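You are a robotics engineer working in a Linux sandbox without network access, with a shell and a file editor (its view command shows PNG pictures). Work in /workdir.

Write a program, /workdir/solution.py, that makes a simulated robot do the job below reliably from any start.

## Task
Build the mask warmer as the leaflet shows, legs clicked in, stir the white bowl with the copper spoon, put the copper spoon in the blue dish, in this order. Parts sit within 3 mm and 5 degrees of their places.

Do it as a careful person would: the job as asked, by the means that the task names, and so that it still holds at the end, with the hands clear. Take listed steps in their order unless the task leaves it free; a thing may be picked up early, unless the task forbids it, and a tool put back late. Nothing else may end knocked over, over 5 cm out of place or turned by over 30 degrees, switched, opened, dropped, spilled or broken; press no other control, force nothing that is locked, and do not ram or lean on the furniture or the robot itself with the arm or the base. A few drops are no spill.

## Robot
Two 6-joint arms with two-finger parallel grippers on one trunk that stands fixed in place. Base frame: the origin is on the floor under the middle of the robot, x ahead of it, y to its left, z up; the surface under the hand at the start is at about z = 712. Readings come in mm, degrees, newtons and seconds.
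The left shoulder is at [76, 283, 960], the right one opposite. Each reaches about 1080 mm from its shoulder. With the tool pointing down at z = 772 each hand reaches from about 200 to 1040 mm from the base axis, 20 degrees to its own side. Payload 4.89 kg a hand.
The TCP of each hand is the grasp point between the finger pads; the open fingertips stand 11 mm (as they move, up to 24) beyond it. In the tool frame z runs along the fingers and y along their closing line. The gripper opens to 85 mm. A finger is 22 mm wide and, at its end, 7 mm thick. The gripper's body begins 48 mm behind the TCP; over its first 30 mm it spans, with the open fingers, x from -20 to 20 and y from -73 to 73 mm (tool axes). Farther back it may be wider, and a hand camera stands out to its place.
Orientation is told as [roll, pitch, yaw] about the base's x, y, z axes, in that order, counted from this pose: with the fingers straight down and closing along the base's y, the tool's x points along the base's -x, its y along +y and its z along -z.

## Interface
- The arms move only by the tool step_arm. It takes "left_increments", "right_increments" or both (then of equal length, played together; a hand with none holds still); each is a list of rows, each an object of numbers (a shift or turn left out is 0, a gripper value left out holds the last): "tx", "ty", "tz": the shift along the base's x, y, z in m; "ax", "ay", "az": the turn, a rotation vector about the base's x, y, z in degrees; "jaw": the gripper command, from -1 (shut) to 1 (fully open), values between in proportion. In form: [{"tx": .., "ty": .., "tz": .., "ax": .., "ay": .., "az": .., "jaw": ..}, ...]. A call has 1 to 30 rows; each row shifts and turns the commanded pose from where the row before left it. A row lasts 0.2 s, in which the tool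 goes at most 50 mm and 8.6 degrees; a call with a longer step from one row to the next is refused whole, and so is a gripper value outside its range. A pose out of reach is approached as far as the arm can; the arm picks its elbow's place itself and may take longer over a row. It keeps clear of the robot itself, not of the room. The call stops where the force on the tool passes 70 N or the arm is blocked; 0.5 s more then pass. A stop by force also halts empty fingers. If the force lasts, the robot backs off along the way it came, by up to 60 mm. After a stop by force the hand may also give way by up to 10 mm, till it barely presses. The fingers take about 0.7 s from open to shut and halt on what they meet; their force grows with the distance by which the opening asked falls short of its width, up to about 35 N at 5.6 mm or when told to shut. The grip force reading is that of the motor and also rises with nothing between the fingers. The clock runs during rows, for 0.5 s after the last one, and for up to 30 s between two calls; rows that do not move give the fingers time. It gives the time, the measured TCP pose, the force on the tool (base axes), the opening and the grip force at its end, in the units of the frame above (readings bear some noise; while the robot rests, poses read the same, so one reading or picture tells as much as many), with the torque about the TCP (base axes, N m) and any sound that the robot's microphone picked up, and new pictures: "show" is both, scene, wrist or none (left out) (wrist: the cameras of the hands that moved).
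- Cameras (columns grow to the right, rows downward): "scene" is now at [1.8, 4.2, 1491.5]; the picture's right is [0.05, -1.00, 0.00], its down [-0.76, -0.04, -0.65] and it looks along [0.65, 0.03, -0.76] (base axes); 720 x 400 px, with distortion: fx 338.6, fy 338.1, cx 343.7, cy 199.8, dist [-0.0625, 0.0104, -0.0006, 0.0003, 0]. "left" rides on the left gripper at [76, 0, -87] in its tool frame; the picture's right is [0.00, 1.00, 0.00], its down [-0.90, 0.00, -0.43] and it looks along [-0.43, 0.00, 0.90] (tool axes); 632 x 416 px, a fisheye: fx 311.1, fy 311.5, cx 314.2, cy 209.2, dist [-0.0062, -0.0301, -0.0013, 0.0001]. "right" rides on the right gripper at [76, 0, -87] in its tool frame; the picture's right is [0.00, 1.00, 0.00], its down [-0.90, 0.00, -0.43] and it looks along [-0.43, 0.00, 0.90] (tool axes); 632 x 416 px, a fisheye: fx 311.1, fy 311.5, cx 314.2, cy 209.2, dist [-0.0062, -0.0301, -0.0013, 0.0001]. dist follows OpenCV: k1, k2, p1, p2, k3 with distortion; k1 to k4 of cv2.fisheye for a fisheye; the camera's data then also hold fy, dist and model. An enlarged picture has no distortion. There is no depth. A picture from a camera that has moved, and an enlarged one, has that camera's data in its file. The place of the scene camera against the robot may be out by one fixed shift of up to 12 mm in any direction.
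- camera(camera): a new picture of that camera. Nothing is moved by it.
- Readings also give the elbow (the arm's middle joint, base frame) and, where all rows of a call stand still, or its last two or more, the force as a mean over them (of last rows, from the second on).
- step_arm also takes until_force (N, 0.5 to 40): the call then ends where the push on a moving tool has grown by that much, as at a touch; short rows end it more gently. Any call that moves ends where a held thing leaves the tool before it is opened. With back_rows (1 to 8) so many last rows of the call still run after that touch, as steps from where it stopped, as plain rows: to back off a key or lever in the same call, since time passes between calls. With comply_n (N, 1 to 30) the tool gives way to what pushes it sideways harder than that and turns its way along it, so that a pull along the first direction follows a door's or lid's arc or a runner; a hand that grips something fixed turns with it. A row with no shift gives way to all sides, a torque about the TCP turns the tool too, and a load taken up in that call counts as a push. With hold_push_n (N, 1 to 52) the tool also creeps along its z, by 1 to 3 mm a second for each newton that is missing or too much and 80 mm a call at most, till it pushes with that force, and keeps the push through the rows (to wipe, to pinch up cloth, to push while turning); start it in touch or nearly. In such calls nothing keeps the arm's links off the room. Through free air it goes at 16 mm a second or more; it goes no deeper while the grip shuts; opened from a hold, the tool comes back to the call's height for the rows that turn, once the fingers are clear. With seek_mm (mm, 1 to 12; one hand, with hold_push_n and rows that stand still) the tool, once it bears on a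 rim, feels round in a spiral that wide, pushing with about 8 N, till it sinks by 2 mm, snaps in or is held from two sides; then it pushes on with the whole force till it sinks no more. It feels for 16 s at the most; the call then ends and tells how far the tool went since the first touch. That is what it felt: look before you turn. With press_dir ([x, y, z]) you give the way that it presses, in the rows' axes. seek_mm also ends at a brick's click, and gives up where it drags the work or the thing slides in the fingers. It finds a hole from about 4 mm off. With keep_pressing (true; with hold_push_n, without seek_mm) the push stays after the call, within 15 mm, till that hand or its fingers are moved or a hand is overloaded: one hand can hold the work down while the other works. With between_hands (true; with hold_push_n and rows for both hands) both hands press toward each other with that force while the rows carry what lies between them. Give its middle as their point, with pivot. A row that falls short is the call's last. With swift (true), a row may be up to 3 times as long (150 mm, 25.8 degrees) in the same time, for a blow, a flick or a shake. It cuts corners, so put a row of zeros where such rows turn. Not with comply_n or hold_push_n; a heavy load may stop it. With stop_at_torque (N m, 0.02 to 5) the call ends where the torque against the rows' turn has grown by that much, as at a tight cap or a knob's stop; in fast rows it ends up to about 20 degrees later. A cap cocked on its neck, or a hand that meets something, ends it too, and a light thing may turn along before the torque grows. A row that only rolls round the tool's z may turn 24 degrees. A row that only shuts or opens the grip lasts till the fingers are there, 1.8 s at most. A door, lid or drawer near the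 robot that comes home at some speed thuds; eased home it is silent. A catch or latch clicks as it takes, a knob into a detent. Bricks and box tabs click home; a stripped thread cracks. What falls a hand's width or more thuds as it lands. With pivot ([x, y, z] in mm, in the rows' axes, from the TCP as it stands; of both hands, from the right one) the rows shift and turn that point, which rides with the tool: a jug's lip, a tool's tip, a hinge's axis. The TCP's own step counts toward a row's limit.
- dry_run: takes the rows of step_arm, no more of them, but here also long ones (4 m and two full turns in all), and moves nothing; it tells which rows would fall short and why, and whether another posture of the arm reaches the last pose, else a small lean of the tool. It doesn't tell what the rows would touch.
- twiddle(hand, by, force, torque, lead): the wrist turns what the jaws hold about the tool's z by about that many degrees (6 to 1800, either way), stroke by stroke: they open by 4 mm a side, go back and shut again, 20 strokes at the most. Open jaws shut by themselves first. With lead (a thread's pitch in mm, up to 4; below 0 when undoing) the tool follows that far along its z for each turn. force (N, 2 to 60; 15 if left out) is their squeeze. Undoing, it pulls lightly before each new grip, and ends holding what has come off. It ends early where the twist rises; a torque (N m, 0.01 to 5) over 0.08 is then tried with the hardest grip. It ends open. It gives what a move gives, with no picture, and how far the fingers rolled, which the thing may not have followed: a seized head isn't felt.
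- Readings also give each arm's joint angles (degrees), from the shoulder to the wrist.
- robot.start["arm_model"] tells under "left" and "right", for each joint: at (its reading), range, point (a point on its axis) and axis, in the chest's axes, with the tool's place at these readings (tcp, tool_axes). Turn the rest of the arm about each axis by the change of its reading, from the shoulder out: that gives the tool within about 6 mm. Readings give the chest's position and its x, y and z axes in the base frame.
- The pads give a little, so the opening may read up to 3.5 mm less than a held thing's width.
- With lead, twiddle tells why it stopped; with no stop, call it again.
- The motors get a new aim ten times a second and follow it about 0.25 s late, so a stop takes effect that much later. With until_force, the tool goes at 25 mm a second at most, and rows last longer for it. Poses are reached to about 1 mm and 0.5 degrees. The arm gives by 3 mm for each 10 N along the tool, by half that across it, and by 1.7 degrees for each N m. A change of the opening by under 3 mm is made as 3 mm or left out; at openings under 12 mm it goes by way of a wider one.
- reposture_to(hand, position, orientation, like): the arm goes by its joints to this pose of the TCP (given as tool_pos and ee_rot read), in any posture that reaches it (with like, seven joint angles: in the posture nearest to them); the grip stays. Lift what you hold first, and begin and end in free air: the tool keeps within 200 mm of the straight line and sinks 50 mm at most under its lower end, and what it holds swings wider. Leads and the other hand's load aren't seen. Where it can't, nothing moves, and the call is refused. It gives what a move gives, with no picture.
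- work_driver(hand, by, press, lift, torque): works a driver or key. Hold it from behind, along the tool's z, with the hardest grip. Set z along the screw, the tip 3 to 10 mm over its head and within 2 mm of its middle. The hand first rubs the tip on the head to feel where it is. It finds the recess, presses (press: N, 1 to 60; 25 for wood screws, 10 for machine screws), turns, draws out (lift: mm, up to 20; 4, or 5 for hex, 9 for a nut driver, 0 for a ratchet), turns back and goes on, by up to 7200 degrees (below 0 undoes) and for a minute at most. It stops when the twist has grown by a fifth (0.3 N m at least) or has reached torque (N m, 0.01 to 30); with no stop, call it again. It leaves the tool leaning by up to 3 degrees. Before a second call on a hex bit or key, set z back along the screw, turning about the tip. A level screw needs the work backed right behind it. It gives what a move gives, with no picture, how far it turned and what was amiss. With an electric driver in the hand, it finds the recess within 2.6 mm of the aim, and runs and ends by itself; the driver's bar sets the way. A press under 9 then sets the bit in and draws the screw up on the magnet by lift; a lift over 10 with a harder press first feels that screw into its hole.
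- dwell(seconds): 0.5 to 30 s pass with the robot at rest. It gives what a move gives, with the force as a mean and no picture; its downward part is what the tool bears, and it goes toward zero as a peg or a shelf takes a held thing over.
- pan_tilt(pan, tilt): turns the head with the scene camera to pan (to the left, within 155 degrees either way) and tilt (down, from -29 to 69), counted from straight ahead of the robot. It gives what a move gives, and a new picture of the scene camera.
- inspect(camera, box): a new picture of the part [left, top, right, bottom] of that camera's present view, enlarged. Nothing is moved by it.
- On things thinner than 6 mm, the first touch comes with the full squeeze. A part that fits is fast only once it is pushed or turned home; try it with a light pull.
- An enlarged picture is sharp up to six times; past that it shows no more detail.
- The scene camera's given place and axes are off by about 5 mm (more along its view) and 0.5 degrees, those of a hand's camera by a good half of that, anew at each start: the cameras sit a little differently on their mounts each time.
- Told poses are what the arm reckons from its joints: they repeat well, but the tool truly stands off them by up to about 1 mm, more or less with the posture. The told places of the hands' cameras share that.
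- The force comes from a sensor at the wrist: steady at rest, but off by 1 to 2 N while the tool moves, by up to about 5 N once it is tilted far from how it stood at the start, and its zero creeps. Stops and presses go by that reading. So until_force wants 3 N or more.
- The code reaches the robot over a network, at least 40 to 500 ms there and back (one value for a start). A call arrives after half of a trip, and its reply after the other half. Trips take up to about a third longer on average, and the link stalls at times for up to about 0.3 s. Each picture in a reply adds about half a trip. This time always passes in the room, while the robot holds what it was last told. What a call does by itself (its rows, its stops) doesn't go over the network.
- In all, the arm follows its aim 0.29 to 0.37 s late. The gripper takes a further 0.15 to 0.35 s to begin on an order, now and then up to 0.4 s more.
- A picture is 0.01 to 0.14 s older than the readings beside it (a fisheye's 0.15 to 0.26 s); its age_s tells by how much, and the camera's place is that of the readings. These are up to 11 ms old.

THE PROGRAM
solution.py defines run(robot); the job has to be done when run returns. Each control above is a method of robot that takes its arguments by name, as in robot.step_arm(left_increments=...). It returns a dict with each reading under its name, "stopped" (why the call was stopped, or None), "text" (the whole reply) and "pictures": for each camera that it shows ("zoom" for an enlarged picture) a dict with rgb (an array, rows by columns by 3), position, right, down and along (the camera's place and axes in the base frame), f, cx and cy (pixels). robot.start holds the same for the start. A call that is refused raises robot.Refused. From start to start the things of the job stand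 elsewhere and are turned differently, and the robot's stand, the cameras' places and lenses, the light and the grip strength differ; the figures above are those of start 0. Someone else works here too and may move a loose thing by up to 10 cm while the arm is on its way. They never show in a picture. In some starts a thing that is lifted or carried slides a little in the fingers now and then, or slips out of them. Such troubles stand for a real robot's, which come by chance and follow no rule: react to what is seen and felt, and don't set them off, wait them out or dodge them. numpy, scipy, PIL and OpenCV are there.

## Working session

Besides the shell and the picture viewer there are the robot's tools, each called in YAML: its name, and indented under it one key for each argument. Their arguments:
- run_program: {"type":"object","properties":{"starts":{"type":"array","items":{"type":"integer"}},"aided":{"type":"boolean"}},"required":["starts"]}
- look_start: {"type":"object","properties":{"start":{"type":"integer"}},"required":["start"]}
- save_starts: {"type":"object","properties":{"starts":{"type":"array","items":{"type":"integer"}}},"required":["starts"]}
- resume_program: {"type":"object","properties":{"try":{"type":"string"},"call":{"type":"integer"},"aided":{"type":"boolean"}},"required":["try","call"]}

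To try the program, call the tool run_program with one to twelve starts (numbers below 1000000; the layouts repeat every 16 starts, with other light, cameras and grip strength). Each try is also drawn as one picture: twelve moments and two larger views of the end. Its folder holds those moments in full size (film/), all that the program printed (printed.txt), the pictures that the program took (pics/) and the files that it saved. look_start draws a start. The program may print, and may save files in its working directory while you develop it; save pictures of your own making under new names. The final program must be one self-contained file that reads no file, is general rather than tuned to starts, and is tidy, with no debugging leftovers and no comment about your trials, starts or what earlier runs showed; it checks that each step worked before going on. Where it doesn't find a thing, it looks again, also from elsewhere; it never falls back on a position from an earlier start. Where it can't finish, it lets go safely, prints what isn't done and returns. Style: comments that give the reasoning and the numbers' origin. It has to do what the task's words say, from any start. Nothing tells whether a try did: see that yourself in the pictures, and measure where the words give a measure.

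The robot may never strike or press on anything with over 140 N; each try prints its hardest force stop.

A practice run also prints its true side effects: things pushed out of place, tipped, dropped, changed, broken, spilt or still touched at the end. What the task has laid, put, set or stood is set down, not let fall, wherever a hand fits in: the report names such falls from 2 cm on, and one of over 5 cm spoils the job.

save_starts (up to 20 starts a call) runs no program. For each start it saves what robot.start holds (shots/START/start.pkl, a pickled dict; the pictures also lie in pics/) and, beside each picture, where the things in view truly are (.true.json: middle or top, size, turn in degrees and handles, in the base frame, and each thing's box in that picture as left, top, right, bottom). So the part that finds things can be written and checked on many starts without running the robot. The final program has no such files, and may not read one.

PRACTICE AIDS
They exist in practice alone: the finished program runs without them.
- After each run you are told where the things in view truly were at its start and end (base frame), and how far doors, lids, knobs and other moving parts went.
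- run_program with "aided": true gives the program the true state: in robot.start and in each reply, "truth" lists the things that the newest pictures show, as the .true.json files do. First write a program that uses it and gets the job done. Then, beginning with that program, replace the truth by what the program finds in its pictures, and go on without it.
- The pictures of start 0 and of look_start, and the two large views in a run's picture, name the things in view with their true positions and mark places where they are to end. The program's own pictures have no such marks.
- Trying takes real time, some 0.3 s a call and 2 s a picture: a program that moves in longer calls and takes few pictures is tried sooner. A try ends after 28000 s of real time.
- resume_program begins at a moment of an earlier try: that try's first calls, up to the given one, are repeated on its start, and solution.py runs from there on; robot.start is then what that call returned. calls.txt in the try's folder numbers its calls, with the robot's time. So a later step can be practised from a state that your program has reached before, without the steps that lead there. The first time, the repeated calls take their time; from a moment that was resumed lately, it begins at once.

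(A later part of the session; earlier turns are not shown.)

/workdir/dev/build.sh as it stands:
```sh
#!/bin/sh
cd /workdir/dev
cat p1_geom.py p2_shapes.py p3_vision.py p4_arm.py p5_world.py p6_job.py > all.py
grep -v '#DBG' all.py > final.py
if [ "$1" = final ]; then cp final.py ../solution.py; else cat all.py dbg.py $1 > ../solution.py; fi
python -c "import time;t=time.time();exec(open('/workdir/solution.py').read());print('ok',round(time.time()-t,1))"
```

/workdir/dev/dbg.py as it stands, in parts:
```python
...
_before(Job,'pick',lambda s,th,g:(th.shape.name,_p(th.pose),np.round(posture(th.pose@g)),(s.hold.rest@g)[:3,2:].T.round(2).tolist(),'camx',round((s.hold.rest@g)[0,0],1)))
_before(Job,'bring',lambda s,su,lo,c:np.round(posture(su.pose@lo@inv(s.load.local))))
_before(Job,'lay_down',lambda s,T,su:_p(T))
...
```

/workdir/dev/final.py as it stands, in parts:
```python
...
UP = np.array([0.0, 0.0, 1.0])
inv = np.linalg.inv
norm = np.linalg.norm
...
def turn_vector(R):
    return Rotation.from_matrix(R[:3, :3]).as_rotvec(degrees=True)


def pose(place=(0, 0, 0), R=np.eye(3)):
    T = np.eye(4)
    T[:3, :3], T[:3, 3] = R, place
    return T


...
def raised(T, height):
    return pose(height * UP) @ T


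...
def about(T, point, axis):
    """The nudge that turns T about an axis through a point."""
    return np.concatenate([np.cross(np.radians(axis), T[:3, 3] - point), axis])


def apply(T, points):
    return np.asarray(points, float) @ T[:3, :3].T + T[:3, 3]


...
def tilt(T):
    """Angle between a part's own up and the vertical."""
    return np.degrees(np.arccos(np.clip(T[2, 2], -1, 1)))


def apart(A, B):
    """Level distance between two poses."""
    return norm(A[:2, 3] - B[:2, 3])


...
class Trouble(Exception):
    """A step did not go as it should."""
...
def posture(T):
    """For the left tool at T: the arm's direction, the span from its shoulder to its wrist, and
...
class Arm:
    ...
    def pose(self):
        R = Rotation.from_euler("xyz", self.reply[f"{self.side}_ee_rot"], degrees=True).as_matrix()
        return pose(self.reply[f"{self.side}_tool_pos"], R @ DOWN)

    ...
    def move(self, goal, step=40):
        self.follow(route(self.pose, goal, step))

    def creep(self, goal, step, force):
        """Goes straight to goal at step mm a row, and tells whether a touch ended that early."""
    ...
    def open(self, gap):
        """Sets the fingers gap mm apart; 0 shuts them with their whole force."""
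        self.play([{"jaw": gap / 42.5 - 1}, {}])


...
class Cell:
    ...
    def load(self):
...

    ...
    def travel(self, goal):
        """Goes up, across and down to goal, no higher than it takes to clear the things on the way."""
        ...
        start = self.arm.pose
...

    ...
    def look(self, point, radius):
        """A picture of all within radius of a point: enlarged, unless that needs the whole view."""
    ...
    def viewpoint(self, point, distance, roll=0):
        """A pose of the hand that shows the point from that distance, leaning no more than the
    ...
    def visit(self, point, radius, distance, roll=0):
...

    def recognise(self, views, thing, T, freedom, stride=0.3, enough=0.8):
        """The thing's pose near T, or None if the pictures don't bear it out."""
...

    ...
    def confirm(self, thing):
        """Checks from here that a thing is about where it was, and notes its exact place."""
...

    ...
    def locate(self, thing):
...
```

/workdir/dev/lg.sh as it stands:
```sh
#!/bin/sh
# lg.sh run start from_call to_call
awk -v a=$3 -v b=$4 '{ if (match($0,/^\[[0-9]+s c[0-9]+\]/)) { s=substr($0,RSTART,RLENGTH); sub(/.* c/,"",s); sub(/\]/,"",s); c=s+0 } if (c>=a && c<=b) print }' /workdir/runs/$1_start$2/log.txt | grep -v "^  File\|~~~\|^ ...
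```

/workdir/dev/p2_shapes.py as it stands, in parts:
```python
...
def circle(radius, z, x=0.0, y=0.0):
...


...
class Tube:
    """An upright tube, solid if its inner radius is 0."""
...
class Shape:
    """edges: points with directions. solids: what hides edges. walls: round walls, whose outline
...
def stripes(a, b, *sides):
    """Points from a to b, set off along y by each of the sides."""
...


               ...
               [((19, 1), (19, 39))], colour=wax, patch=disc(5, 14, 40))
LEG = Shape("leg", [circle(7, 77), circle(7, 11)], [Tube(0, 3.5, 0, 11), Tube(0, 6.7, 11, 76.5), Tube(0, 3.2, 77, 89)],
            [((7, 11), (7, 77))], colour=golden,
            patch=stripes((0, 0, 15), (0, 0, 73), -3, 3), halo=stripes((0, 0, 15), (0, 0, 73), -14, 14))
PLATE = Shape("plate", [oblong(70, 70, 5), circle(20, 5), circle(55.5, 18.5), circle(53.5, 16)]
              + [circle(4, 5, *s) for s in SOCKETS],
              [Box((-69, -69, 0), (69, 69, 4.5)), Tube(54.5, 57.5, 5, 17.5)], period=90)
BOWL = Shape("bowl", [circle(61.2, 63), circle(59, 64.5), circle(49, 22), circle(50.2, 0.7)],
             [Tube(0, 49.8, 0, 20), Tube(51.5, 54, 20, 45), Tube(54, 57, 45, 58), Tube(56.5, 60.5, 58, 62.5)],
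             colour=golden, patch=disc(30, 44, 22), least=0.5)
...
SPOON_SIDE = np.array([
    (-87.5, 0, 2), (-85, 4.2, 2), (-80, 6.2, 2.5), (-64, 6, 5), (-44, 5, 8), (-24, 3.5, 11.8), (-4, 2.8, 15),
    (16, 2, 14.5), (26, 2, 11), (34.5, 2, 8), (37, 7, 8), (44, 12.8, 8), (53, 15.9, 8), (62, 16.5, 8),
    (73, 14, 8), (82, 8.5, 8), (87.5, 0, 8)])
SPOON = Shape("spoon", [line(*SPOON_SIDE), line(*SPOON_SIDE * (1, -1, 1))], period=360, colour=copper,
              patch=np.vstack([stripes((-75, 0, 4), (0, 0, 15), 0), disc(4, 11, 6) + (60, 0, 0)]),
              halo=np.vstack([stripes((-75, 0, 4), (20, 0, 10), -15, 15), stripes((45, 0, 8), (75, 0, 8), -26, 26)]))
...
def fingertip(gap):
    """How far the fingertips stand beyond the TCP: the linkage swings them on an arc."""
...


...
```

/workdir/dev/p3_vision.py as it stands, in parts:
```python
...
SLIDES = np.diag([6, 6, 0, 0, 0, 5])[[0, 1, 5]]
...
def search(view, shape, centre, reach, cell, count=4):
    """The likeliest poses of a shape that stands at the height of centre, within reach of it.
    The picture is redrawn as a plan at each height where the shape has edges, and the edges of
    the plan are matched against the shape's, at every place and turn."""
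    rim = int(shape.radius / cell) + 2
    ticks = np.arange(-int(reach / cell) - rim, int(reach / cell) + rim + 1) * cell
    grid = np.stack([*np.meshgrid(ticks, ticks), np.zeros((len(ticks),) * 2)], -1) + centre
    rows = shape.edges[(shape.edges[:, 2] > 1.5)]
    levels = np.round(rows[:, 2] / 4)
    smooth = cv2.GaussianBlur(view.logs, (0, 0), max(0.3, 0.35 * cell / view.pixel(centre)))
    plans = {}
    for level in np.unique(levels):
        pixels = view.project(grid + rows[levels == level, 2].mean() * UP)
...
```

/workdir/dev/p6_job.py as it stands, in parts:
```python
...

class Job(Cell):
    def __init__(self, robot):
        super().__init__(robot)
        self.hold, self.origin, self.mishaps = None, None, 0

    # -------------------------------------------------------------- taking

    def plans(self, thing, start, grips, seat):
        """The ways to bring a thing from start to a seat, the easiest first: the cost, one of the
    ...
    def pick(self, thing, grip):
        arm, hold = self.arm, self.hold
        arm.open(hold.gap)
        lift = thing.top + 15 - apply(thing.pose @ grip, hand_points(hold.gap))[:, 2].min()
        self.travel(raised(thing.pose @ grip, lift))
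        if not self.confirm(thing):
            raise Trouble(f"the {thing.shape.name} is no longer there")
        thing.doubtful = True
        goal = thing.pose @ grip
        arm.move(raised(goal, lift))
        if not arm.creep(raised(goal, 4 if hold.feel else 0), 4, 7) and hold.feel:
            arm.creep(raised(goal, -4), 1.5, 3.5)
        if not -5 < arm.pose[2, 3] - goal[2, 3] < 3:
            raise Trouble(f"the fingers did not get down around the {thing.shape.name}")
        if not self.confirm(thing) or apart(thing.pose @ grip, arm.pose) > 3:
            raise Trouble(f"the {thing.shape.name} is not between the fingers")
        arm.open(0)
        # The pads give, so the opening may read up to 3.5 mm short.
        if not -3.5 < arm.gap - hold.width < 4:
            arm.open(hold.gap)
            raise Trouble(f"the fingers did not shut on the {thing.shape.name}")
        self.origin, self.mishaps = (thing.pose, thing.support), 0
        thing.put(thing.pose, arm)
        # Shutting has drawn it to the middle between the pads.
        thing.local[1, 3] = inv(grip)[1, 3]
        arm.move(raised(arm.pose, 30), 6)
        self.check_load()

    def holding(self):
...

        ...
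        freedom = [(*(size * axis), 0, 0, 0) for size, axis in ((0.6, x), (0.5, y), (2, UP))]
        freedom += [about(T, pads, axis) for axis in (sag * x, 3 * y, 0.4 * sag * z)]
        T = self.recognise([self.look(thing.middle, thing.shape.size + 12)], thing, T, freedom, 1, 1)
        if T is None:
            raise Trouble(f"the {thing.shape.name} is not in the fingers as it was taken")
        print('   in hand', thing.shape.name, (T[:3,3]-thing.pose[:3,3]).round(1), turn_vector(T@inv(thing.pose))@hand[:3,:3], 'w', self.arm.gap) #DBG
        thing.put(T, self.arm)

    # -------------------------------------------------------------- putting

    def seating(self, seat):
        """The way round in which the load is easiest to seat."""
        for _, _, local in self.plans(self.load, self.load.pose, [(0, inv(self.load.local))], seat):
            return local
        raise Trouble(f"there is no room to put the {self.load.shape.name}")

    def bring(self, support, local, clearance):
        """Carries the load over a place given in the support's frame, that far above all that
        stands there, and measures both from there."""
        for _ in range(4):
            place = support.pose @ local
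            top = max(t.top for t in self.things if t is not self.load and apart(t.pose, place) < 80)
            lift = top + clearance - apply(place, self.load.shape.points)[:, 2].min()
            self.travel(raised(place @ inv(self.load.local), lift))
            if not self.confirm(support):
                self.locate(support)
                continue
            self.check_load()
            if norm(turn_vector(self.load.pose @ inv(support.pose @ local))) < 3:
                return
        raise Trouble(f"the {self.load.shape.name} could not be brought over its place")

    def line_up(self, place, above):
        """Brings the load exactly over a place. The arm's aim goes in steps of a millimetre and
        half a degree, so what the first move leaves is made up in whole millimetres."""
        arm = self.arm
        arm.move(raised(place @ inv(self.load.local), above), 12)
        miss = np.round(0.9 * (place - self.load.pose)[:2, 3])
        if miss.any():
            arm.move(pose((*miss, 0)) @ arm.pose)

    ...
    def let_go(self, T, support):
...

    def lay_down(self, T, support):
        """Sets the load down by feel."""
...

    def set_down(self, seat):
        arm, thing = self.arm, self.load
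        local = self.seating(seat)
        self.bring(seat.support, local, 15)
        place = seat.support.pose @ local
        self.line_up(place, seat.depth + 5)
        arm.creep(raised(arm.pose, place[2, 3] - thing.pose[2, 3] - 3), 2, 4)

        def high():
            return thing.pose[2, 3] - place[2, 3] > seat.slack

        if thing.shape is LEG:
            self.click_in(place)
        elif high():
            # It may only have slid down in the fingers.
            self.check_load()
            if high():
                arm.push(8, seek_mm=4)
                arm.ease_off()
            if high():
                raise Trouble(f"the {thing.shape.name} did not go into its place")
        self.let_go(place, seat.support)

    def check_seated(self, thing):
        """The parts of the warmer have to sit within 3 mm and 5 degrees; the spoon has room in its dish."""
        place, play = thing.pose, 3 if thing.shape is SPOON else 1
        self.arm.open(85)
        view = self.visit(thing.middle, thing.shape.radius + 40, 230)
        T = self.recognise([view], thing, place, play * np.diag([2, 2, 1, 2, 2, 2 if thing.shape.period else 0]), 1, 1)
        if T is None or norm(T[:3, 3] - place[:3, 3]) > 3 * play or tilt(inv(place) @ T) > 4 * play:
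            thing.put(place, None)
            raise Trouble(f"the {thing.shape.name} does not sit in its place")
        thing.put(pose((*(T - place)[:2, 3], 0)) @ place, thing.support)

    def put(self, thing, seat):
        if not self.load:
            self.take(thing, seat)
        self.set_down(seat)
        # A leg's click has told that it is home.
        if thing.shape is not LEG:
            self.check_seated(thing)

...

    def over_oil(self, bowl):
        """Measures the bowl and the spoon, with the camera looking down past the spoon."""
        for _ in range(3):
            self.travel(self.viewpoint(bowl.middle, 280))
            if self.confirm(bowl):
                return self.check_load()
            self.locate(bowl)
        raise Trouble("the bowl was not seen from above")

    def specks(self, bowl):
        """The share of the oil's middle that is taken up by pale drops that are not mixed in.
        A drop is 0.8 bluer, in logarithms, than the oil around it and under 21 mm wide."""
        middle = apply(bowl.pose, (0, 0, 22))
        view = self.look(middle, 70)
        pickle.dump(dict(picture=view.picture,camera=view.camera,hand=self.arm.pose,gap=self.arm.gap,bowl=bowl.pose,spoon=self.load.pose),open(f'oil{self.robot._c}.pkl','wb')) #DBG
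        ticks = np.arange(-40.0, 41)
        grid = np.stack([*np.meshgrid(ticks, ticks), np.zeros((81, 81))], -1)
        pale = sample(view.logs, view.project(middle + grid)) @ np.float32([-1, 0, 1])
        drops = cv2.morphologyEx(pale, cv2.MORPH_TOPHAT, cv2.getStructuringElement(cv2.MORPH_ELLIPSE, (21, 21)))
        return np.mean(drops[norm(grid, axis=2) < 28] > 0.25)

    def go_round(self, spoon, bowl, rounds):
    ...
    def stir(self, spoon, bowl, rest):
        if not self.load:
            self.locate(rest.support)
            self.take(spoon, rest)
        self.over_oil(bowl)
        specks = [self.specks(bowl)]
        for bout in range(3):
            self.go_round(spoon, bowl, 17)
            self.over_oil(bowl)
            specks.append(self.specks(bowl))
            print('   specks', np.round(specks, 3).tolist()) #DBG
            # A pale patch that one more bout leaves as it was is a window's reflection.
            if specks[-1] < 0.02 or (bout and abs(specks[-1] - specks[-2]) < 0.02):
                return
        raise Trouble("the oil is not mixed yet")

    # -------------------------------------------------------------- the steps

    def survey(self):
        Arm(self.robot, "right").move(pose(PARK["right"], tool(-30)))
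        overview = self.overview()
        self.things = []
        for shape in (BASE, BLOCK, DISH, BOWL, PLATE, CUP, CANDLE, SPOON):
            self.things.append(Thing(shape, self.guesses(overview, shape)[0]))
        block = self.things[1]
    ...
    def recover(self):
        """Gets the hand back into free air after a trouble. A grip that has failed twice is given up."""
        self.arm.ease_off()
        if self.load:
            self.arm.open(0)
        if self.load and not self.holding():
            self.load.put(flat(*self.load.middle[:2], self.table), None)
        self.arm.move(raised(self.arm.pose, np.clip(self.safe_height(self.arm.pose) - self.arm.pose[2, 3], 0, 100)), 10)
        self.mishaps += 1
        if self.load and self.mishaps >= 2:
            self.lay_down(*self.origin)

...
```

```bash
cd /workdir/dev; cat > /tmp/ed.py <<'EOF'
class Ed:
    def __init__(s,f): s.f=f; s.s=open(f).read()
    def rep(s,a,b):
        assert s.s.count(a)==1,(s.s.count(a),a)
        s.s=s.s.replace(a,b); return s
    def between(s,a,b,new):
        i=s.s.index(a); j=s.s.index(b,i); s.s=s.s[:i]+new+s.s[j:]; return s
    def save(s): open(s.f,'w').write(s.s)
EOF
cp /tmp/ed.py ed.py; python - <<'EOF'
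from ed import Ed
e=Ed('p2_shapes.py')
e.between('LEG = Shape("leg"','            patch=stripes((0, 0, 15)','''LEG = Shape("leg", [circle(7, 11), circle(7, 76.8), circle(3, 77.5), circle(1.2, 89.5)[::2]],
            [Tube(0, 3.5, 0, 11), Tube(0, 6.7, 11, 76.8), Tube(0, 2.7, 77, 85.8)],
            [((7, 11), (7, 76.8)), ((3, 77), (3, 85.8)), ((3, 85.8), (1.2, 89.5))], colour=golden, least=0.65,
''')
e.between('    (-87.5, 0, 2), (-85','SPOON = Shape','''    (-87.5, 0, 2.3), (-86, 3, 2.3), (-83, 5.7, 2.3), (-78, 6.3, 2.8), (-64, 5.9, 5.4), (-44, 4.9, 9), (-24, 3.7, 12.6),
    (-4, 2.8, 15.5), (16, 2.3, 15.5), (26, 2.3, 11.3), (35, 2.8, 8.4), (37.4, 8, 8.8), (43.5, 13.3, 9), (52.4, 16.2, 9),
    (62, 16.5, 9), (73, 14, 8.6), (82, 8.8, 8.5), (86, 4, 8.5), (87.5, 0, 8.3)])
''').save()
e=Ed('p3_vision.py')
e.rep("rim = int(shape.radius / cell) + 2","rim = int(norm(shape.halo[:, :2], axis=1).max(initial=shape.radius) / cell) + 2").save()
e=Ed('p6_job.py')
e.rep('''        # The pads give, so the opening may read up to 3.5 mm short.
        if not -3.5 < arm.gap - hold.width < 4:
''','''        if not self.gripping():
''')
e.between('''        arm.move(raised(arm.pose, 30), 6)
        self.check_load()''','    # -------------------------------------------------------------- putting','''        self.lift(30)

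    def lift(self, height):
        """A load that slips on the way up may be left hanging by its rim, and would fall on the way.
        So one that has slid by half the depth of the shallowest grip goes straight back down."""
        self.arm.move(raised(self.arm.pose, height), 6)
        try:
            if self.check_load() > 5:
                raise Trouble(f"the {self.load.shape.name} has slid down in the fingers")
        except Trouble:
            if self.arm.gap > EMPTY:
                self.arm.creep(raised(self.arm.pose, -height), 3, 4)
            self.let_go(*self.origin)
            raise

    def gripping(self):
        """The pads give, so the opening may read up to 3.5 mm short."""
        return -3.5 < self.arm.gap - self.hold.width < 4

    def check_load(self):
        """Measures how the load sits in the fingers, and tells how far it has slid between the pads."""
        thing, hand = self.load, self.arm.pose
        if not self.gripping():
            raise Trouble(f"the {thing.shape.name} has slipped out or turned over")
        pads = apply(hand, (0, 0, fingertip(self.arm.gap) - 8))
        x, y, z = hand[:3, :3].T
        sag = 3 if thing.shape in (PLATE, BOWL) else 0.8
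        freedom = [(*(size * axis), 0, 0, 0) for size, axis in ((0.6, x), (0.5, y), (2, UP))]
        freedom += [about(thing.pose, pads, axis) for axis in (sag * x, 3 * y, 0.4 * sag * z)]
        # The spoon's highlights run like its edges and would lead a needless search astray.
        T = self.recognise([self.look(thing.middle, thing.shape.size + 12)], thing, thing.pose, freedom,
                           stride=1, enough=0.6 if thing.shape is SPOON else 1)
        if T is None:
            raise Trouble(f"the {thing.shape.name} is not in the fingers as it was taken")
        slide = norm(apply(T @ inv(thing.pose), pads) - pads)
        print('   in hand', thing.shape.name, (T[:3,3]-thing.pose[:3,3]).round(1), turn_vector(T@inv(thing.pose))@hand[:3,:3], 'w', self.arm.gap, 'slide', round(slide,1)) #DBG
        thing.put(T, self.arm)
        return slide

''')
e.rep('''class Job(Cell):''','''# Empty fingers shut to nothing; the thinnest thing that they can hold is the spoon's handle, 2 mm.
EMPTY = 1.0


class Job(Cell):''')
e.rep("if self.load and not self.holding():","if self.load and self.arm.gap < EMPTY:")
e.between("    def bring(self","    def line_up",'''    def bring(self, seat, local):
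        """Carries the load over a pose on its seat, 15 mm above all that stands there, and measures
        both from there. It is brought again if it has turned by more degrees than the seat has slack."""
        for _ in range(4):
            place = seat.place(local)
            top = max(t.top for t in self.things if t is not self.load and apart(t.pose, place) < 80)
            lift = top + 15 - apply(place, self.load.shape.points)[:, 2].min()
            self.travel(raised(place @ inv(self.load.local), lift))
            if not self.confirm(seat.support):
                self.locate(seat.support)
                continue
            self.check_load()
            if norm(turn_vector(self.load.pose @ inv(seat.place(local)))) < seat.slack:
                return
        raise Trouble(f"the {self.load.shape.name} could not be brought over its place")

''')
e.rep("        self.bring(seat.support, local, 15)\n        place = seat.support.pose @ local","        self.bring(seat, local)\n        place = seat.place(local)")
e.between("    def check_seated","    def put(self",'''    def check_seated(self, thing):
        """The parts of the warmer have to sit within 3 mm and 5 degrees; the spoon has room in its dish."""
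        place, loose = thing.pose, thing.shape is SPOON
        self.arm.open(85)
        view = self.visit(thing.middle, thing.shape.radius + 40, 230)
        freedom = SLIDES if loose else np.diag([2, 2, 1, 2, 2, 2 if thing.shape.period else 0])
        T = self.recognise([view], thing, place, freedom, stride=0.5 if loose else 1, enough=1)
        if T is None or norm(T[:3, 3] - place[:3, 3]) > (12 if loose else 3) or tilt(inv(place) @ T) > 4:
            thing.put(place, None)
            raise Trouble(f"the {thing.shape.name} does not sit in its place")
        thing.put(pose((*(T - place)[:2, 3], 0)) @ place, thing.support)

''')
e.between("    def over_oil","    def specks",'''    def over_oil(self, bowl, roll):
        """Measures the bowl, with the camera looking down past the spoon."""
        for _ in range(3):
            self.travel(self.viewpoint(bowl.middle, 280, roll))
            if self.confirm(bowl):
                return
            self.locate(bowl)
        raise Trouble("the bowl was not seen from above")

''')
e.between("        self.over_oil(bowl)\n        specks =","    # -------------------------------------------------------------- the steps",'''        self.over_oil(bowl, 0)
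        self.check_load()
        print('   specks before', round(self.specks(bowl), 3)) #DBG
        self.go_round(spoon, bowl, 17)
        # A lamp's reflection looks like a drop, but not from every side.
        for roll in (0, 50):
            self.over_oil(bowl, roll)
            print('   specks after', round(self.specks(bowl), 3)) #DBG
            if self.specks(bowl) < 0.02:
                return
        # The spoon may not sit in the fingers as it is reckoned to, so it is taken anew.
        self.lay_down(*self.origin)
        raise Trouble("the oil is not mixed yet")

''').save()
e=Ed('dbg.py').rep("lambda s,su,lo,c:np.round(posture(su.pose@lo@inv(s.load.local)))","lambda s,se,lo:np.round(posture(se.place(lo)@inv(s.load.local)))").save()
EOF
./build.sh
```

```text
ok 0.3
```

run_program:
  starts: [44,45,50,37]

```text
start 44: the program ran to its end; ended at 735 s after 324 calls; force stops 0; side effects: none; picture: runs/040_start44/film.png
truly, at the start (base frame, mm): red candle cup middle [538.0, 78.0, 727.0], turned 156.0 degrees; beeswax candle middle [586.0, -28.0, 732.0], turned -114.0 degrees; warming plate middle [965.0, 187.0, 721.0], turned -45.0 degrees; white bowl middle [684.0, -110.0, 744.0], turned 173.0 degrees; brass leg middle [912.0, 399.0, 765.0], turned -27.0 degrees; brass leg middle [889.0, 354.0, 765.0], turned -27.0 degrees; brass leg middle [866.0, 310.0, 765.0], turned -27.0 degrees; brass leg middle [843.0, 266.0, 765.0], turned -27.0 degrees; copper spoon middle [668.0, 203.0, 720.0], turned -110.0 degrees; blue dish top [486.0, -116.0, 715.0], turned -47.0 degrees; blue dish middle [486.0, -116.0, 719.0], turned -47.0 degrees; wrapped shea bar middle [446.0, -262.0, 722.0], turned -127.0 degrees; flat oil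 bottle middle [512.0, -318.0, 721.0], turned -55.0 degrees; honey tin middle [383.0, -206.0, 722.0], turned -135.0 degrees; leg block middle [878.0, 332.0, 722.0], turned -117.0 degrees
truly, at the end (base frame, mm): red candle cup middle [768.0, 66.0, 734.0], turned 157.0 degrees; beeswax candle middle [768.0, 66.0, 743.0], turned -84.0 degrees; warming plate middle [768.0, 67.0, 807.0], turned -135.0 degrees; white bowl middle [768.0, 66.0, 835.0], turned -177.0 degrees; brass leg middle [694.0, 66.0, 766.0], turned -42.0 degrees; brass leg middle [768.0, 140.0, 766.0], turned -42.0 degrees; brass leg middle [768.0, -7.0, 766.0], turned -41.0 degrees; brass leg middle [841.0, 66.0, 766.0], turned -41.0 degrees; copper spoon middle [485.0, -117.0, 724.0], turned 133.0 degrees; blue dish top [486.0, -116.0, 715.0], turned -47.0 degrees; pink gift box left back ear middle [271.0, -601.0, 713.0], turned to 0.0 degrees (shut 90.0, open 0.0); pink gift box left side middle [338.0, -534.0, 713.0], turned to 0.0 degrees (shut 90.0, open 0.0)
truly, parts that move: pink gift box left back ear turns from 90 (shut) to 0 (open) degrees: 0 at the start, 0 to 0 on the way, 0 at the end; pink gift box left side turns from 90 (shut) to 0 (open) degrees: 0 at the start, 0 to 0 on the way, 0 at the end; pink gift box inner wall turns from 90 (shut) to 0 (open) degrees: 0 at the start, 0 to 0 on the way, 0 at the end; pink gift box right front ear turns from 90 (shut) to 0 (open) degrees: -0 at the start, -0 to -0 on the way, -0 at the end; pink gift box wall top turns from 90 (shut) to 0 (open) degrees: -0 at the start, -0 to -0 on the way, -0 at the end
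cpu 91 ['[130s c56] stopped in row 5 (left hand): the held thing left the tool; the ', '[456s c220] the bowl is not in the fingers as it was taken', '[508s c240] the bowl is not between the fingers'] | The job is done.

start 45: the program ran to its end; ended at 744 s after 331 calls; force stops 0; side effects: none; picture: runs/040_start45/film.png
truly, at the start (base frame, mm): red candle cup middle [586.0, -27.0, 727.0], turned -84.0 degrees; beeswax candle middle [579.0, -226.0, 732.0], turned -135.0 degrees; warming plate middle [957.0, 68.0, 721.0], turned -103.0 degrees; white bowl middle [702.0, -263.0, 744.0], turned -30.0 degrees; brass leg middle [871.0, 288.0, 765.0], turned -25.0 degrees; brass leg middle [850.0, 243.0, 765.0], turned -25.0 degrees; brass leg middle [828.0, 198.0, 765.0], turned -25.0 degrees; brass leg middle [807.0, 153.0, 765.0], turned -25.0 degrees; copper spoon middle [684.0, 79.0, 720.0], turned 176.0 degrees; blue dish top [495.0, -288.0, 715.0], turned -51.0 degrees; blue dish middle [495.0, -288.0, 719.0], turned -51.0 degrees; wrapped shea bar middle [446.0, -404.0, 722.0], turned -127.0 degrees; flat oil bottle middle [512.0, -460.0, 721.0], turned -55.0 degrees; honey tin middle [383.0, -347.0, 722.0], turned -135.0 degrees; leg block middle [839.0, 220.0, 722.0], turned -115.0 degrees; pink gift box inner wall middle [366.0, -491.0, 713.0], turned to 0.0 degrees (shut 90.0, open 0.0)
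truly, at the end (base frame, mm): red candle cup middle [768.0, -75.0, 734.0], turned -84.0 degrees; beeswax candle middle [766.0, -74.0, 743.0], turned -119.0 degrees; warming plate middle [767.0, -75.0, 807.0], turned -135.0 degrees; white bowl middle [770.0, -75.0, 835.0], turned -44.0 degrees; brass leg middle [694.0, -75.0, 766.0], turned -59.0 degrees; brass leg middle [768.0, -1.0, 766.0], turned -30.0 degrees; brass leg middle [768.0, -148.0, 766.0], turned -55.0 degrees; brass leg middle [841.0, -75.0, 766.0], turned -45.0 degrees; copper spoon middle [496.0, -290.0, 724.0], turned 129.0 degrees; blue dish top [495.0, -288.0, 715.0], turned -51.0 degrees; pink gift box left side middle [339.0, -675.0, 713.0], turned to 0.0 degrees (shut 90.0, open 0.0); pink gift box middle [260.0, -597.0, 713.0], turned 135.0 degrees; pink gift box left front ear middle [407.0, -606.0, 713.0], turned to -0.0 degrees (shut 90.0, open 0.0); pink gift box front wall middle [328.0, -529.0, 713.0], turned to -0.0 degrees (shut 90.0, open 0.0)
truly, parts that move: pink gift box inner wall turns from 90 (shut) to 0 (open) degrees: 0 at the start, 0 to 0 on the way, 0 at the end; pink gift box left side turns from 90 (shut) to 0 (open) degrees: 0 at the start, 0 to 0 on the way, 0 at the end; pink gift box left front ear turns from 90 (shut) to 0 (open) degrees: -0 at the start, -0 to -0 on the way, -0 at the end; pink gift box front wall turns from 90 (shut) to 0 (open) degrees: -0 at the start, -0 to -0 on the way, -0 at the end; pink gift box wall top turns from 90 (shut) to 0 (open) degrees: -0 at the start, -0 to -0 on the way, -0 at the end
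cpu 72 ['[216s c106] the leg has slid down in the fingers', '[580s c276] the oil is not mixed yet'] | The job is done.

start 50: the program ran to its end; ended at 703 s after 302 calls; force stops 0; side effects: none; picture: runs/040_start50/film.png
truly, at the start (base frame, mm): red candle cup middle [446.0, -98.0, 727.0], turned 139.0 degrees; beeswax candle middle [385.0, -167.0, 732.0], turned -36.0 degrees; warming plate middle [898.0, 80.0, 721.0], turned 164.0 degrees; white bowl middle [536.0, -250.0, 744.0], turned -60.0 degrees; brass leg middle [775.0, 164.0, 765.0], turned -61.0 degrees; brass leg middle [731.0, 141.0, 765.0], turned -61.0 degrees; brass leg middle [687.0, 117.0, 765.0], turned -61.0 degrees; brass leg middle [643.0, 93.0, 765.0], turned -61.0 degrees; copper spoon middle [533.0, 0.0, 720.0], turned 87.0 degrees; blue dish top [372.0, -305.0, 715.0], turned -40.0 degrees; leaflet middle [767.0, -386.0, 845.0], turned -142.0 degrees; blue dish middle [372.0, -305.0, 719.0], turned -40.0 degrees; flat oil bottle middle [406.0, -495.0, 721.0], turned -55.0 degrees; wrapped shea bar middle [340.0, -439.0, 722.0], turned -127.0 degrees; warmer base middle [662.0, -110.0, 722.0], turned -135.0 degrees; honey tin middle [277.0, -382.0, 722.0], turned -135.0 degrees
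truly, at the end (base frame, mm): red candle cup middle [661.0, -111.0, 734.0], turned 154.0 degrees; beeswax candle middle [663.0, -111.0, 743.0], turned -21.0 degrees; warming plate middle [662.0, -110.0, 807.0], turned 135.0 degrees; white bowl middle [661.0, -111.0, 835.0], turned -45.0 degrees; brass leg middle [588.0, -110.0, 766.0], turned -76.0 degrees; brass leg middle [662.0, -37.0, 766.0], turned -81.0 degrees; brass leg middle [662.0, -184.0, 766.0], turned -77.0 degrees; brass leg middle [735.0, -110.0, 766.0], turned -76.0 degrees; copper spoon middle [375.0, -307.0, 724.0], turned 140.0 degrees; blue dish top [372.0, -305.0, 715.0], turned -40.0 degrees; second window handle middle [697.0, -758.0, 1077.0], turned to 0.0 degrees (shut 0.0, open 90.0); pink gift box left front ear middle [301.0, -641.0, 713.0], turned to -0.0 degrees (shut 90.0, open 0.0)
truly, parts that move: second window handle turns from 0 (shut) to 90 (open) degrees: 0 at the start, 0 to 0 on the way, 0 at the end; pink gift box left front ear turns from 90 (shut) to 0 (open) degrees: -0 at the start, -0 to -0 on the way, -0 at the end; pink gift box inner wall turns from 90 (shut) to 0 (open) degrees: 0 at the start, 0 to 0 on the way, 0 at the end; pink gift box wall top turns from 90 (shut) to 0 (open) degrees: -0 at the start, -0 to -0 on the way, -0 at the end
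cpu 64 ['[289s c132] the leg is not in the fingers as it was taken', '[434s c201] stopped in row 14 (left hand): the held thing left the tool; th'] | The job is done.

start 37: the program ran to its end; ended at 977 s after 412 calls; force stops 0; side effects: none; picture: runs/040_start37/film.png
truly, at the start (base frame, mm): red candle cup middle [396.0, -48.0, 727.0], turned 104.0 degrees; beeswax candle middle [502.0, 161.0, 732.0], turned 141.0 degrees; warming plate middle [808.0, 85.0, 721.0], turned -137.0 degrees; white bowl middle [537.0, -183.0, 744.0], turned 62.0 degrees; brass leg middle [781.0, 356.0, 765.0], turned -25.0 degrees; brass leg middle [760.0, 311.0, 765.0], turned -25.0 degrees; brass leg middle [739.0, 265.0, 765.0], turned -25.0 degrees; brass leg middle [718.0, 220.0, 765.0], turned -25.0 degrees; copper spoon middle [557.0, 87.0, 720.0], turned 44.0 degrees; blue dish top [386.0, -249.0, 715.0], turned -41.0 degrees; leaflet middle [857.0, -153.0, 845.0], turned -136.0 degrees; leg block middle [749.0, 288.0, 722.0], turned -115.0 degrees; warmer base middle [626.0, -4.0, 722.0], turned -135.0 degrees; blue dish middle [386.0, -249.0, 719.0], turned -41.0 degrees; flat oil bottle middle [371.0, -389.0, 721.0], turned -55.0 degrees; purple nozzle middle [923.0, 378.0, 736.0], turned -45.0 degrees
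truly, at the end (base frame, mm): red candle cup middle [626.0, -4.0, 734.0], turned 119.0 degrees; beeswax candle middle [626.0, -4.0, 743.0], turned 125.0 degrees; warming plate middle [626.0, -4.0, 807.0], turned -136.0 degrees; white bowl middle [626.0, -5.0, 835.0], turned 76.0 degrees; brass leg middle [553.0, -4.0, 766.0], turned -57.0 degrees; brass leg middle [626.0, 70.0, 766.0], turned -45.0 degrees; brass leg middle [626.0, -78.0, 766.0], turned -57.0 degrees; brass leg middle [700.0, -4.0, 766.0], turned -46.0 degrees; copper spoon middle [384.0, -250.0, 724.0], turned 139.0 degrees; blue dish top [386.0, -249.0, 715.0], turned -41.0 degrees; second window handle middle [661.0, -652.0, 1077.0], turned to 0.0 degrees (shut 0.0, open 90.0); second window sash middle [522.0, -898.0, 1390.0], turned to 0.0 degrees (shut 0.0, open 80.0); pink gift box left front ear middle [266.0, -536.0, 713.0], turned to -0.0 degrees (shut 90.0, open 0.0)
truly, parts that move: second window handle turns from 0 (shut) to 90 (open) degrees: 0 at the start, 0 to 0 on the way, 0 at the end; second window sash turns from 0 (shut) to 80 (open) degrees: 0 at the start, 0 to 0 on the way, 0 at the end; pink gift box left front ear turns from 90 (shut) to 0 (open) degrees: -0 at the start, -0 to -0 on the way, -0 at the end; pink gift box inner wall turns from 90 (shut) to 0 (open) degrees: 0 at the start, 0 to 0 on the way, 0 at the end; pink gift box wall top turns from 90 (shut) to 0 (open) degrees: -0 at the start, -0 to -0 on the way, -0 at the end
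cpu 152 ['[598s c270] stopped in row 14 (left hand): the held thing left the tool; th', '[683s c296] the spoon is no longer there', '[754s c332] the spoon did not get down into the bowl', '[773s c340] the spoon did not get down into the bowl'] | The job is done.
```

```bash
cd /workdir/dev; ./lg.sh 040 44 214 256 175; echo; ./lg.sh 040 45 243 331 150 | grep -v "confirm\|spot"
```

```text
[445s c214] #64 confirm bowl ok (685.9,-111.2,712.5 y0.9 t0.0) d=[ 0.1 -0.2 0. ] r=[0. 0. 0.9] ag=0.64/213 col=0.65
[451s c216] creep (False, ([-0.2, 0.2, -0.1]), [0.2, 0.0, 0.0], '')
[451s c217] #65 confirm bowl ok (685.5,-110.5,712.5 y-0.0 t0.0) d=[-0.5 0.7 0. ] r=[ 0. 0. -0.] ag=0.73/186 col=0.59
[453s c218] [644.2, -152.3, 777.4] w 6.8 g 21.8 F [0.3, 1.4, 0.2] []
[456s c220] #66 check_load bowl NO (685.7,-111.3,741.4 y-0.1 t1.3) d=[-0.5 -0.5 -0.8] r=[-0.8 0.6 0.1] ag=0.31/175 col=0.17
[456s c220] TROUBLE the bowl is not in the fingers as it was taken
[460s c221] creep (True, ([ 0.2, 0. , 27.5]), [0.6, 0.1, -0.4], '(686.4,-110.8,739.7 y-0.2 t0.4)')
Trouble (set the bowl in the ring): the bowl is not in the fingers as it was taken
[472s c228] #67 spot base ok (766.0,64.8,712.5 y45.2 t0.0) d=[-0.6 -0.7 0. ] r=[0. 0. 0.9] ag=0.89/106 col=1.00
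[472s c229] #68 confirm plate ok (768.5,66.2,798.5 y-45.5 t0.0) d=[1.9 0.7 0. ] r=[ 0. 0. -0.8] ag=0.90/462 col=1.00
 suspects bowl 60 0 [(0.8, '(681.8,-117.9,712.7 y-0.0 t0.4)'), (0.25, '(657.3,-103.0,804.9 y0.4 t1.7)'), (0.24, '(679.1,-92.8,712.8 y0.0 t0.9)')]
[483s c234] #69 <genexpr> bowl ok (680.8,-117.5,714.5 y-6.7 t0.3) d=[-1. 0.4 1.8] r=[ 0.3 0.4 -6.7] ag=0.67/509 col=0.90
[483s c234] #70 <genexpr> bowl NO (678.9,-92.9,712.6 y0.0 t1.2) d=[-0.3 -0. -0.2] r=[-0.1 0.3 0. ] ag=0.22/523 col=0.56
[483s c234] #71 <genexpr> bowl NO (660.4,-126.5,712.3 y0.2 t0.6) d=[-0.2 0. 0.3] r=[0.2 0.2 0.1] ag=0.25/508 col=0.59
[483s c234] #72 <genexpr> bowl NO (691.5,-140.4,712.5 y-0.0 t0.5) d=[ 0.3 -0. 0.1] r=[-0.2 -0.3 -0. ] ag=0.24/517 col=0.57
[483s c234] seek ('bowl', '(680.8,-117.5,714.5 y-6.7 t0.3)')
[483s c234] pick ('bowl', '(680.8,-117.5,714.5 y-6.7 t0.3)', ([-40., 729., 3.]), [[0.11, 0.19, -0.97], [-29.46, -51.02, 64.56]], 'camx', np.float64(-0.9))
[502s c237] #73 confirm bowl ok (679.8,-117.7,714.5 y-12.8 t0.3) d=[-1. -0.1 0. ] r=[-0. 0. -6.1] ag=0.70/210 col=0.67
[508s c239] creep (False, ([ 0.1, -0.1, -0.6]), [-0.4, -0.2, 0.7], '')
[508s c240] #74 confirm bowl ok (676.2,-118.4,714.5 y-2.3 t0.3) d=[-3.5 -0.8 0. ] r=[-0. -0. 4.4] ag=0.68/190 col=0.59
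[508s c240] TROUBLE the bowl is not between the fingers
Trouble (set the bowl in the ring): the bowl is not between the fingers
[519s c245] #75 spot base ok (776.4,55.2,712.5 y44.9 t0.0) d=[-0.7 0.2 0. ] r=[ 0. 0. -0.9] ag=1.00/101 col=0.00
[519s c246] #76 confirm plate NO (778.6,55.8,798.5 y-45.2 t0.0) d=[-0.4 -0.8 0. ] r=[0. 0. 0.6] ag=0.60/380 col=1.00
[523s c248] #77 spot plate ok (768.1,66.1,798.5 y44.5 t0.0) d=[ 0.3 -0.4 0. ] r=[0. 0. 0.3] ag=0.89/498 col=1.00
 suspects bowl 60 0 [(0.79, '(681.4,-117.7,712.7 y-0.0 t0.4)'), (0.29, '(655.4,-71.4,806.7 y-0.0 t0.5)'), (0.28, '(660.0,-127.2,711.7 y0.0 t1.3)')]
[534s c253] #78 <genexpr> bowl ok (681.3,-117.5,713.3 y5.1 t1.1) d=[-0. 0.2 0.6] r=[ 0. -0.7 5.1] ag=0.72/511 col=0.90
[534s c253] #79 <genexpr> bowl NO (659.6,-127.1,711.6 y-0.0 t0.9) d=[-0.4 0. -0.1] r=[ 0. 0.4 -0. ] ag=0.30/510 col=0.59
[534s c253] #80 <genexpr> bowl NO (700.2,-103.1,714.0 y-0.2 t0.5) d=[ 0.1 -0.2 0. ] r=[-0.3 -0.1 -0.2] ag=0.24/534 col=0.46
[534s c253] #81 <genexpr> bowl NO (677.6,-93.7,712.5 y-0.0 t0.6) d=[ 0.6 -0.3 -0.4] r=[-0.2 -0.4 -0. ] ag=0.26/521 col=0.56
[534s c253] seek ('bowl', '(681.3,-117.5,713.3 y5.1 t1.1)')
[534s c253] pick ('bowl', '(681.3,-117.5,713.3 y5.1 t1.1)', ([-40., 719., -0.]), [[0.16, 0.16, -0.97], [-41.66, -41.66, 64.56]], 'camx', np.float64(-0.7))
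[551s c256] #82 confirm bowl ok (681.6,-118.0,713.3 y8.5 t1.1) d=[ 0.2 -0.5 0. ] r=[-0. -0. 3.5] ag=0.73/215 col=0.65

[483s c245] creep (False, ([ 0.6, -0.6, -0.1]), [0.6, 0.4, 1.0], '')
[485s c246] creep (True, ([ 0.3, -0.4, 3.7]), [0.5, 0.6, 1.9], '')
[487s c248] [734.3, 74.8, 736.4] w 12.0 g 36.6 F [0.6, 0.8, 2.2] []
[490s c250] #71 check_load spoon ok (683.6,78.6,742.8 y176.1 t1.0) d=[-0.5 0.3 1.4] r=[ 0.3 1. -0.4] ag=0.80/86 col=0.96
 in hand spoon [-0.5 0.3 1.4] [-0.2 1. 0.4] w 12.0 slide 0.6
[495s c253] #73 check_load spoon ok (687.6,-113.3,981.8 y154.0 t3.8) d=[ 0.1 -0.1 1.3] r=[-0.2 0.5 -0.2] ag=0.77/86 col=0.01
 in hand spoon [ 0.1 -0.1 1.3] [0.4 0.4 0.2] w 12.0 slide 1.0
 specks before 0.271
[506s c256] creep (False, ([-0.8, -0.1, 0.3]), [-6.3, 1.1, -0.3], '(783.9,-84.6,899.2 y148.4 t81.8)')
 specks after 0.246
 specks after 0.234
[566s c272] lay_down (684.3,78.7,712.0 y176.5 t0.0)
[577s c274] creep (True, ([ 0.2, -0. , 16.1]), [0.1, 0.0, 1.7], '(684.3,78.6,713.4 y176.7 t0.4)')
[580s c276] TROUBLE the oil is not mixed yet
Trouble (stir the bowl): the oil is not mixed yet
 suspects spoon 60 0 [(0.75, '(684.0,95.3,712.2 y157.4 t4.2)'), (0.56, '(684.6,96.5,731.4 y158.0 t176.4)'), (0.5, '(684.4,95.4,727.2 y157.9 t7.9)')]
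[614s c288] #78 <genexpr> spoon ok (684.4,94.9,711.4 y157.5 t6.1) d=[ 0.3 -0.3 -0.8] r=[-1.7 0.8 0.1] ag=0.90/260 col=0.41
[614s c288] #79 <genexpr> spoon ok (685.0,96.8,732.3 y158.1 t176.5) d=[0.4 0.3 0.9] r=[-2.2 2.5 -0.1] ag=0.65/259 col=0.57
[614s c288] #80 <genexpr> spoon ok (683.4,93.8,723.3 y156.3 t11.5) d=[-1. -1.6 -3.9] r=[-3.1 -1.9 -2. ] ag=0.74/260 col=0.30
[614s c288] #81 <genexpr> spoon NO (681.1,97.1,744.3 y157.2 t167.9) d=[-0.5 0.2 -2.5] r=[ 0.2 -1.5 0.1] ag=0.58/258 col=0.36
[614s c288] seek ('spoon', '(684.4,94.9,711.4 y157.5 t6.1)')
[614s c288] pick ('spoon', '(684.4,94.9,711.4 y157.5 t6.1)', ([-17., 645., -6.]), [[-0.0, -0.09, -1.0], [-50.0, 1.6, 25.63]], 'camx', np.float64(1.0))
[631s c293] creep (False, ([ 0.4, -0.3, 0.2]), [0.5, 0.0, 0.4], '')
[632s c294] creep (True, ([-0.6, 0.1, 4. ]), [0.3, -0.2, 1.2], '')
[635s c296] [731.6, 76.3, 736.7] w 12.0 g 36.6 F [0.6, -0.1, 1.3] []
[637s c298] #84 check_load spoon ok (685.1,94.2,742.5 y157.7 t6.2) d=[0. 0.2 1.4] r=[-0.1 0.1 -0.4] ag=0.76/85 col=0.97
 in hand spoon [0. 0.2 1.4] [0.2 0. 0.4] w 12.0 slide 1.4
[643s c301] #86 check_load spoon ok (689.6,-112.6,980.7 y154.2 t7.1) d=[ 0.2 -0.3 1.5] r=[-0.5 0. -0.1] ag=0.72/88 col=0.05
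 in hand spoon [ 0.2 -0.3 1.5] [ 0.4 -0.2 0. ] w 12.0 slide 1.7
 specks before 0.246
[653s c304] creep (False, ([ 0.1, -0.3, -0.3]), [-6.7, 0.7, -0.4], '(787.6,-84.3,898.7 y149.5 t82.2)')
 specks after 0.0
[708s c316] bring [-51. 773. -1.]
[716s c319] #89 check_load spoon ok (493.1,-289.3,737.4 y128.9 t0.9) d=[-0.7 -0.4 1.2] r=[1. 0.5 0.6] ag=0.76/89 col=0.21
 in hand spoon [-0.7 -0.4 1.2] [-0.3 1.1 -0.5] w 12.0 slide 0.4
[718s c320] line_up [ 0.1 0.1 17.3]
[720s c321] creep (True, ([ 0.2, -0.2, 6.2]), [0.0, -0.8, 2.8], '(495.7,-290.7,718.8 y128.4 t0.2)')
[728s c326] #90 check_seated spoon ok (496.2,-289.4,715.5 y128.5 t0.0) d=[0.7 1.2 0. ] r=[ 0. 0. -0.] ag=0.82/130 col=0.47
[735s c329] #91 check_seated bowl ok (771.2,-74.9,803.0 y-15.0 t0.3) d=[-0.1 0. 0. ] r=[ 0. -0.3 0. ] ag=0.97/238 col=0.77
The job is done.
```

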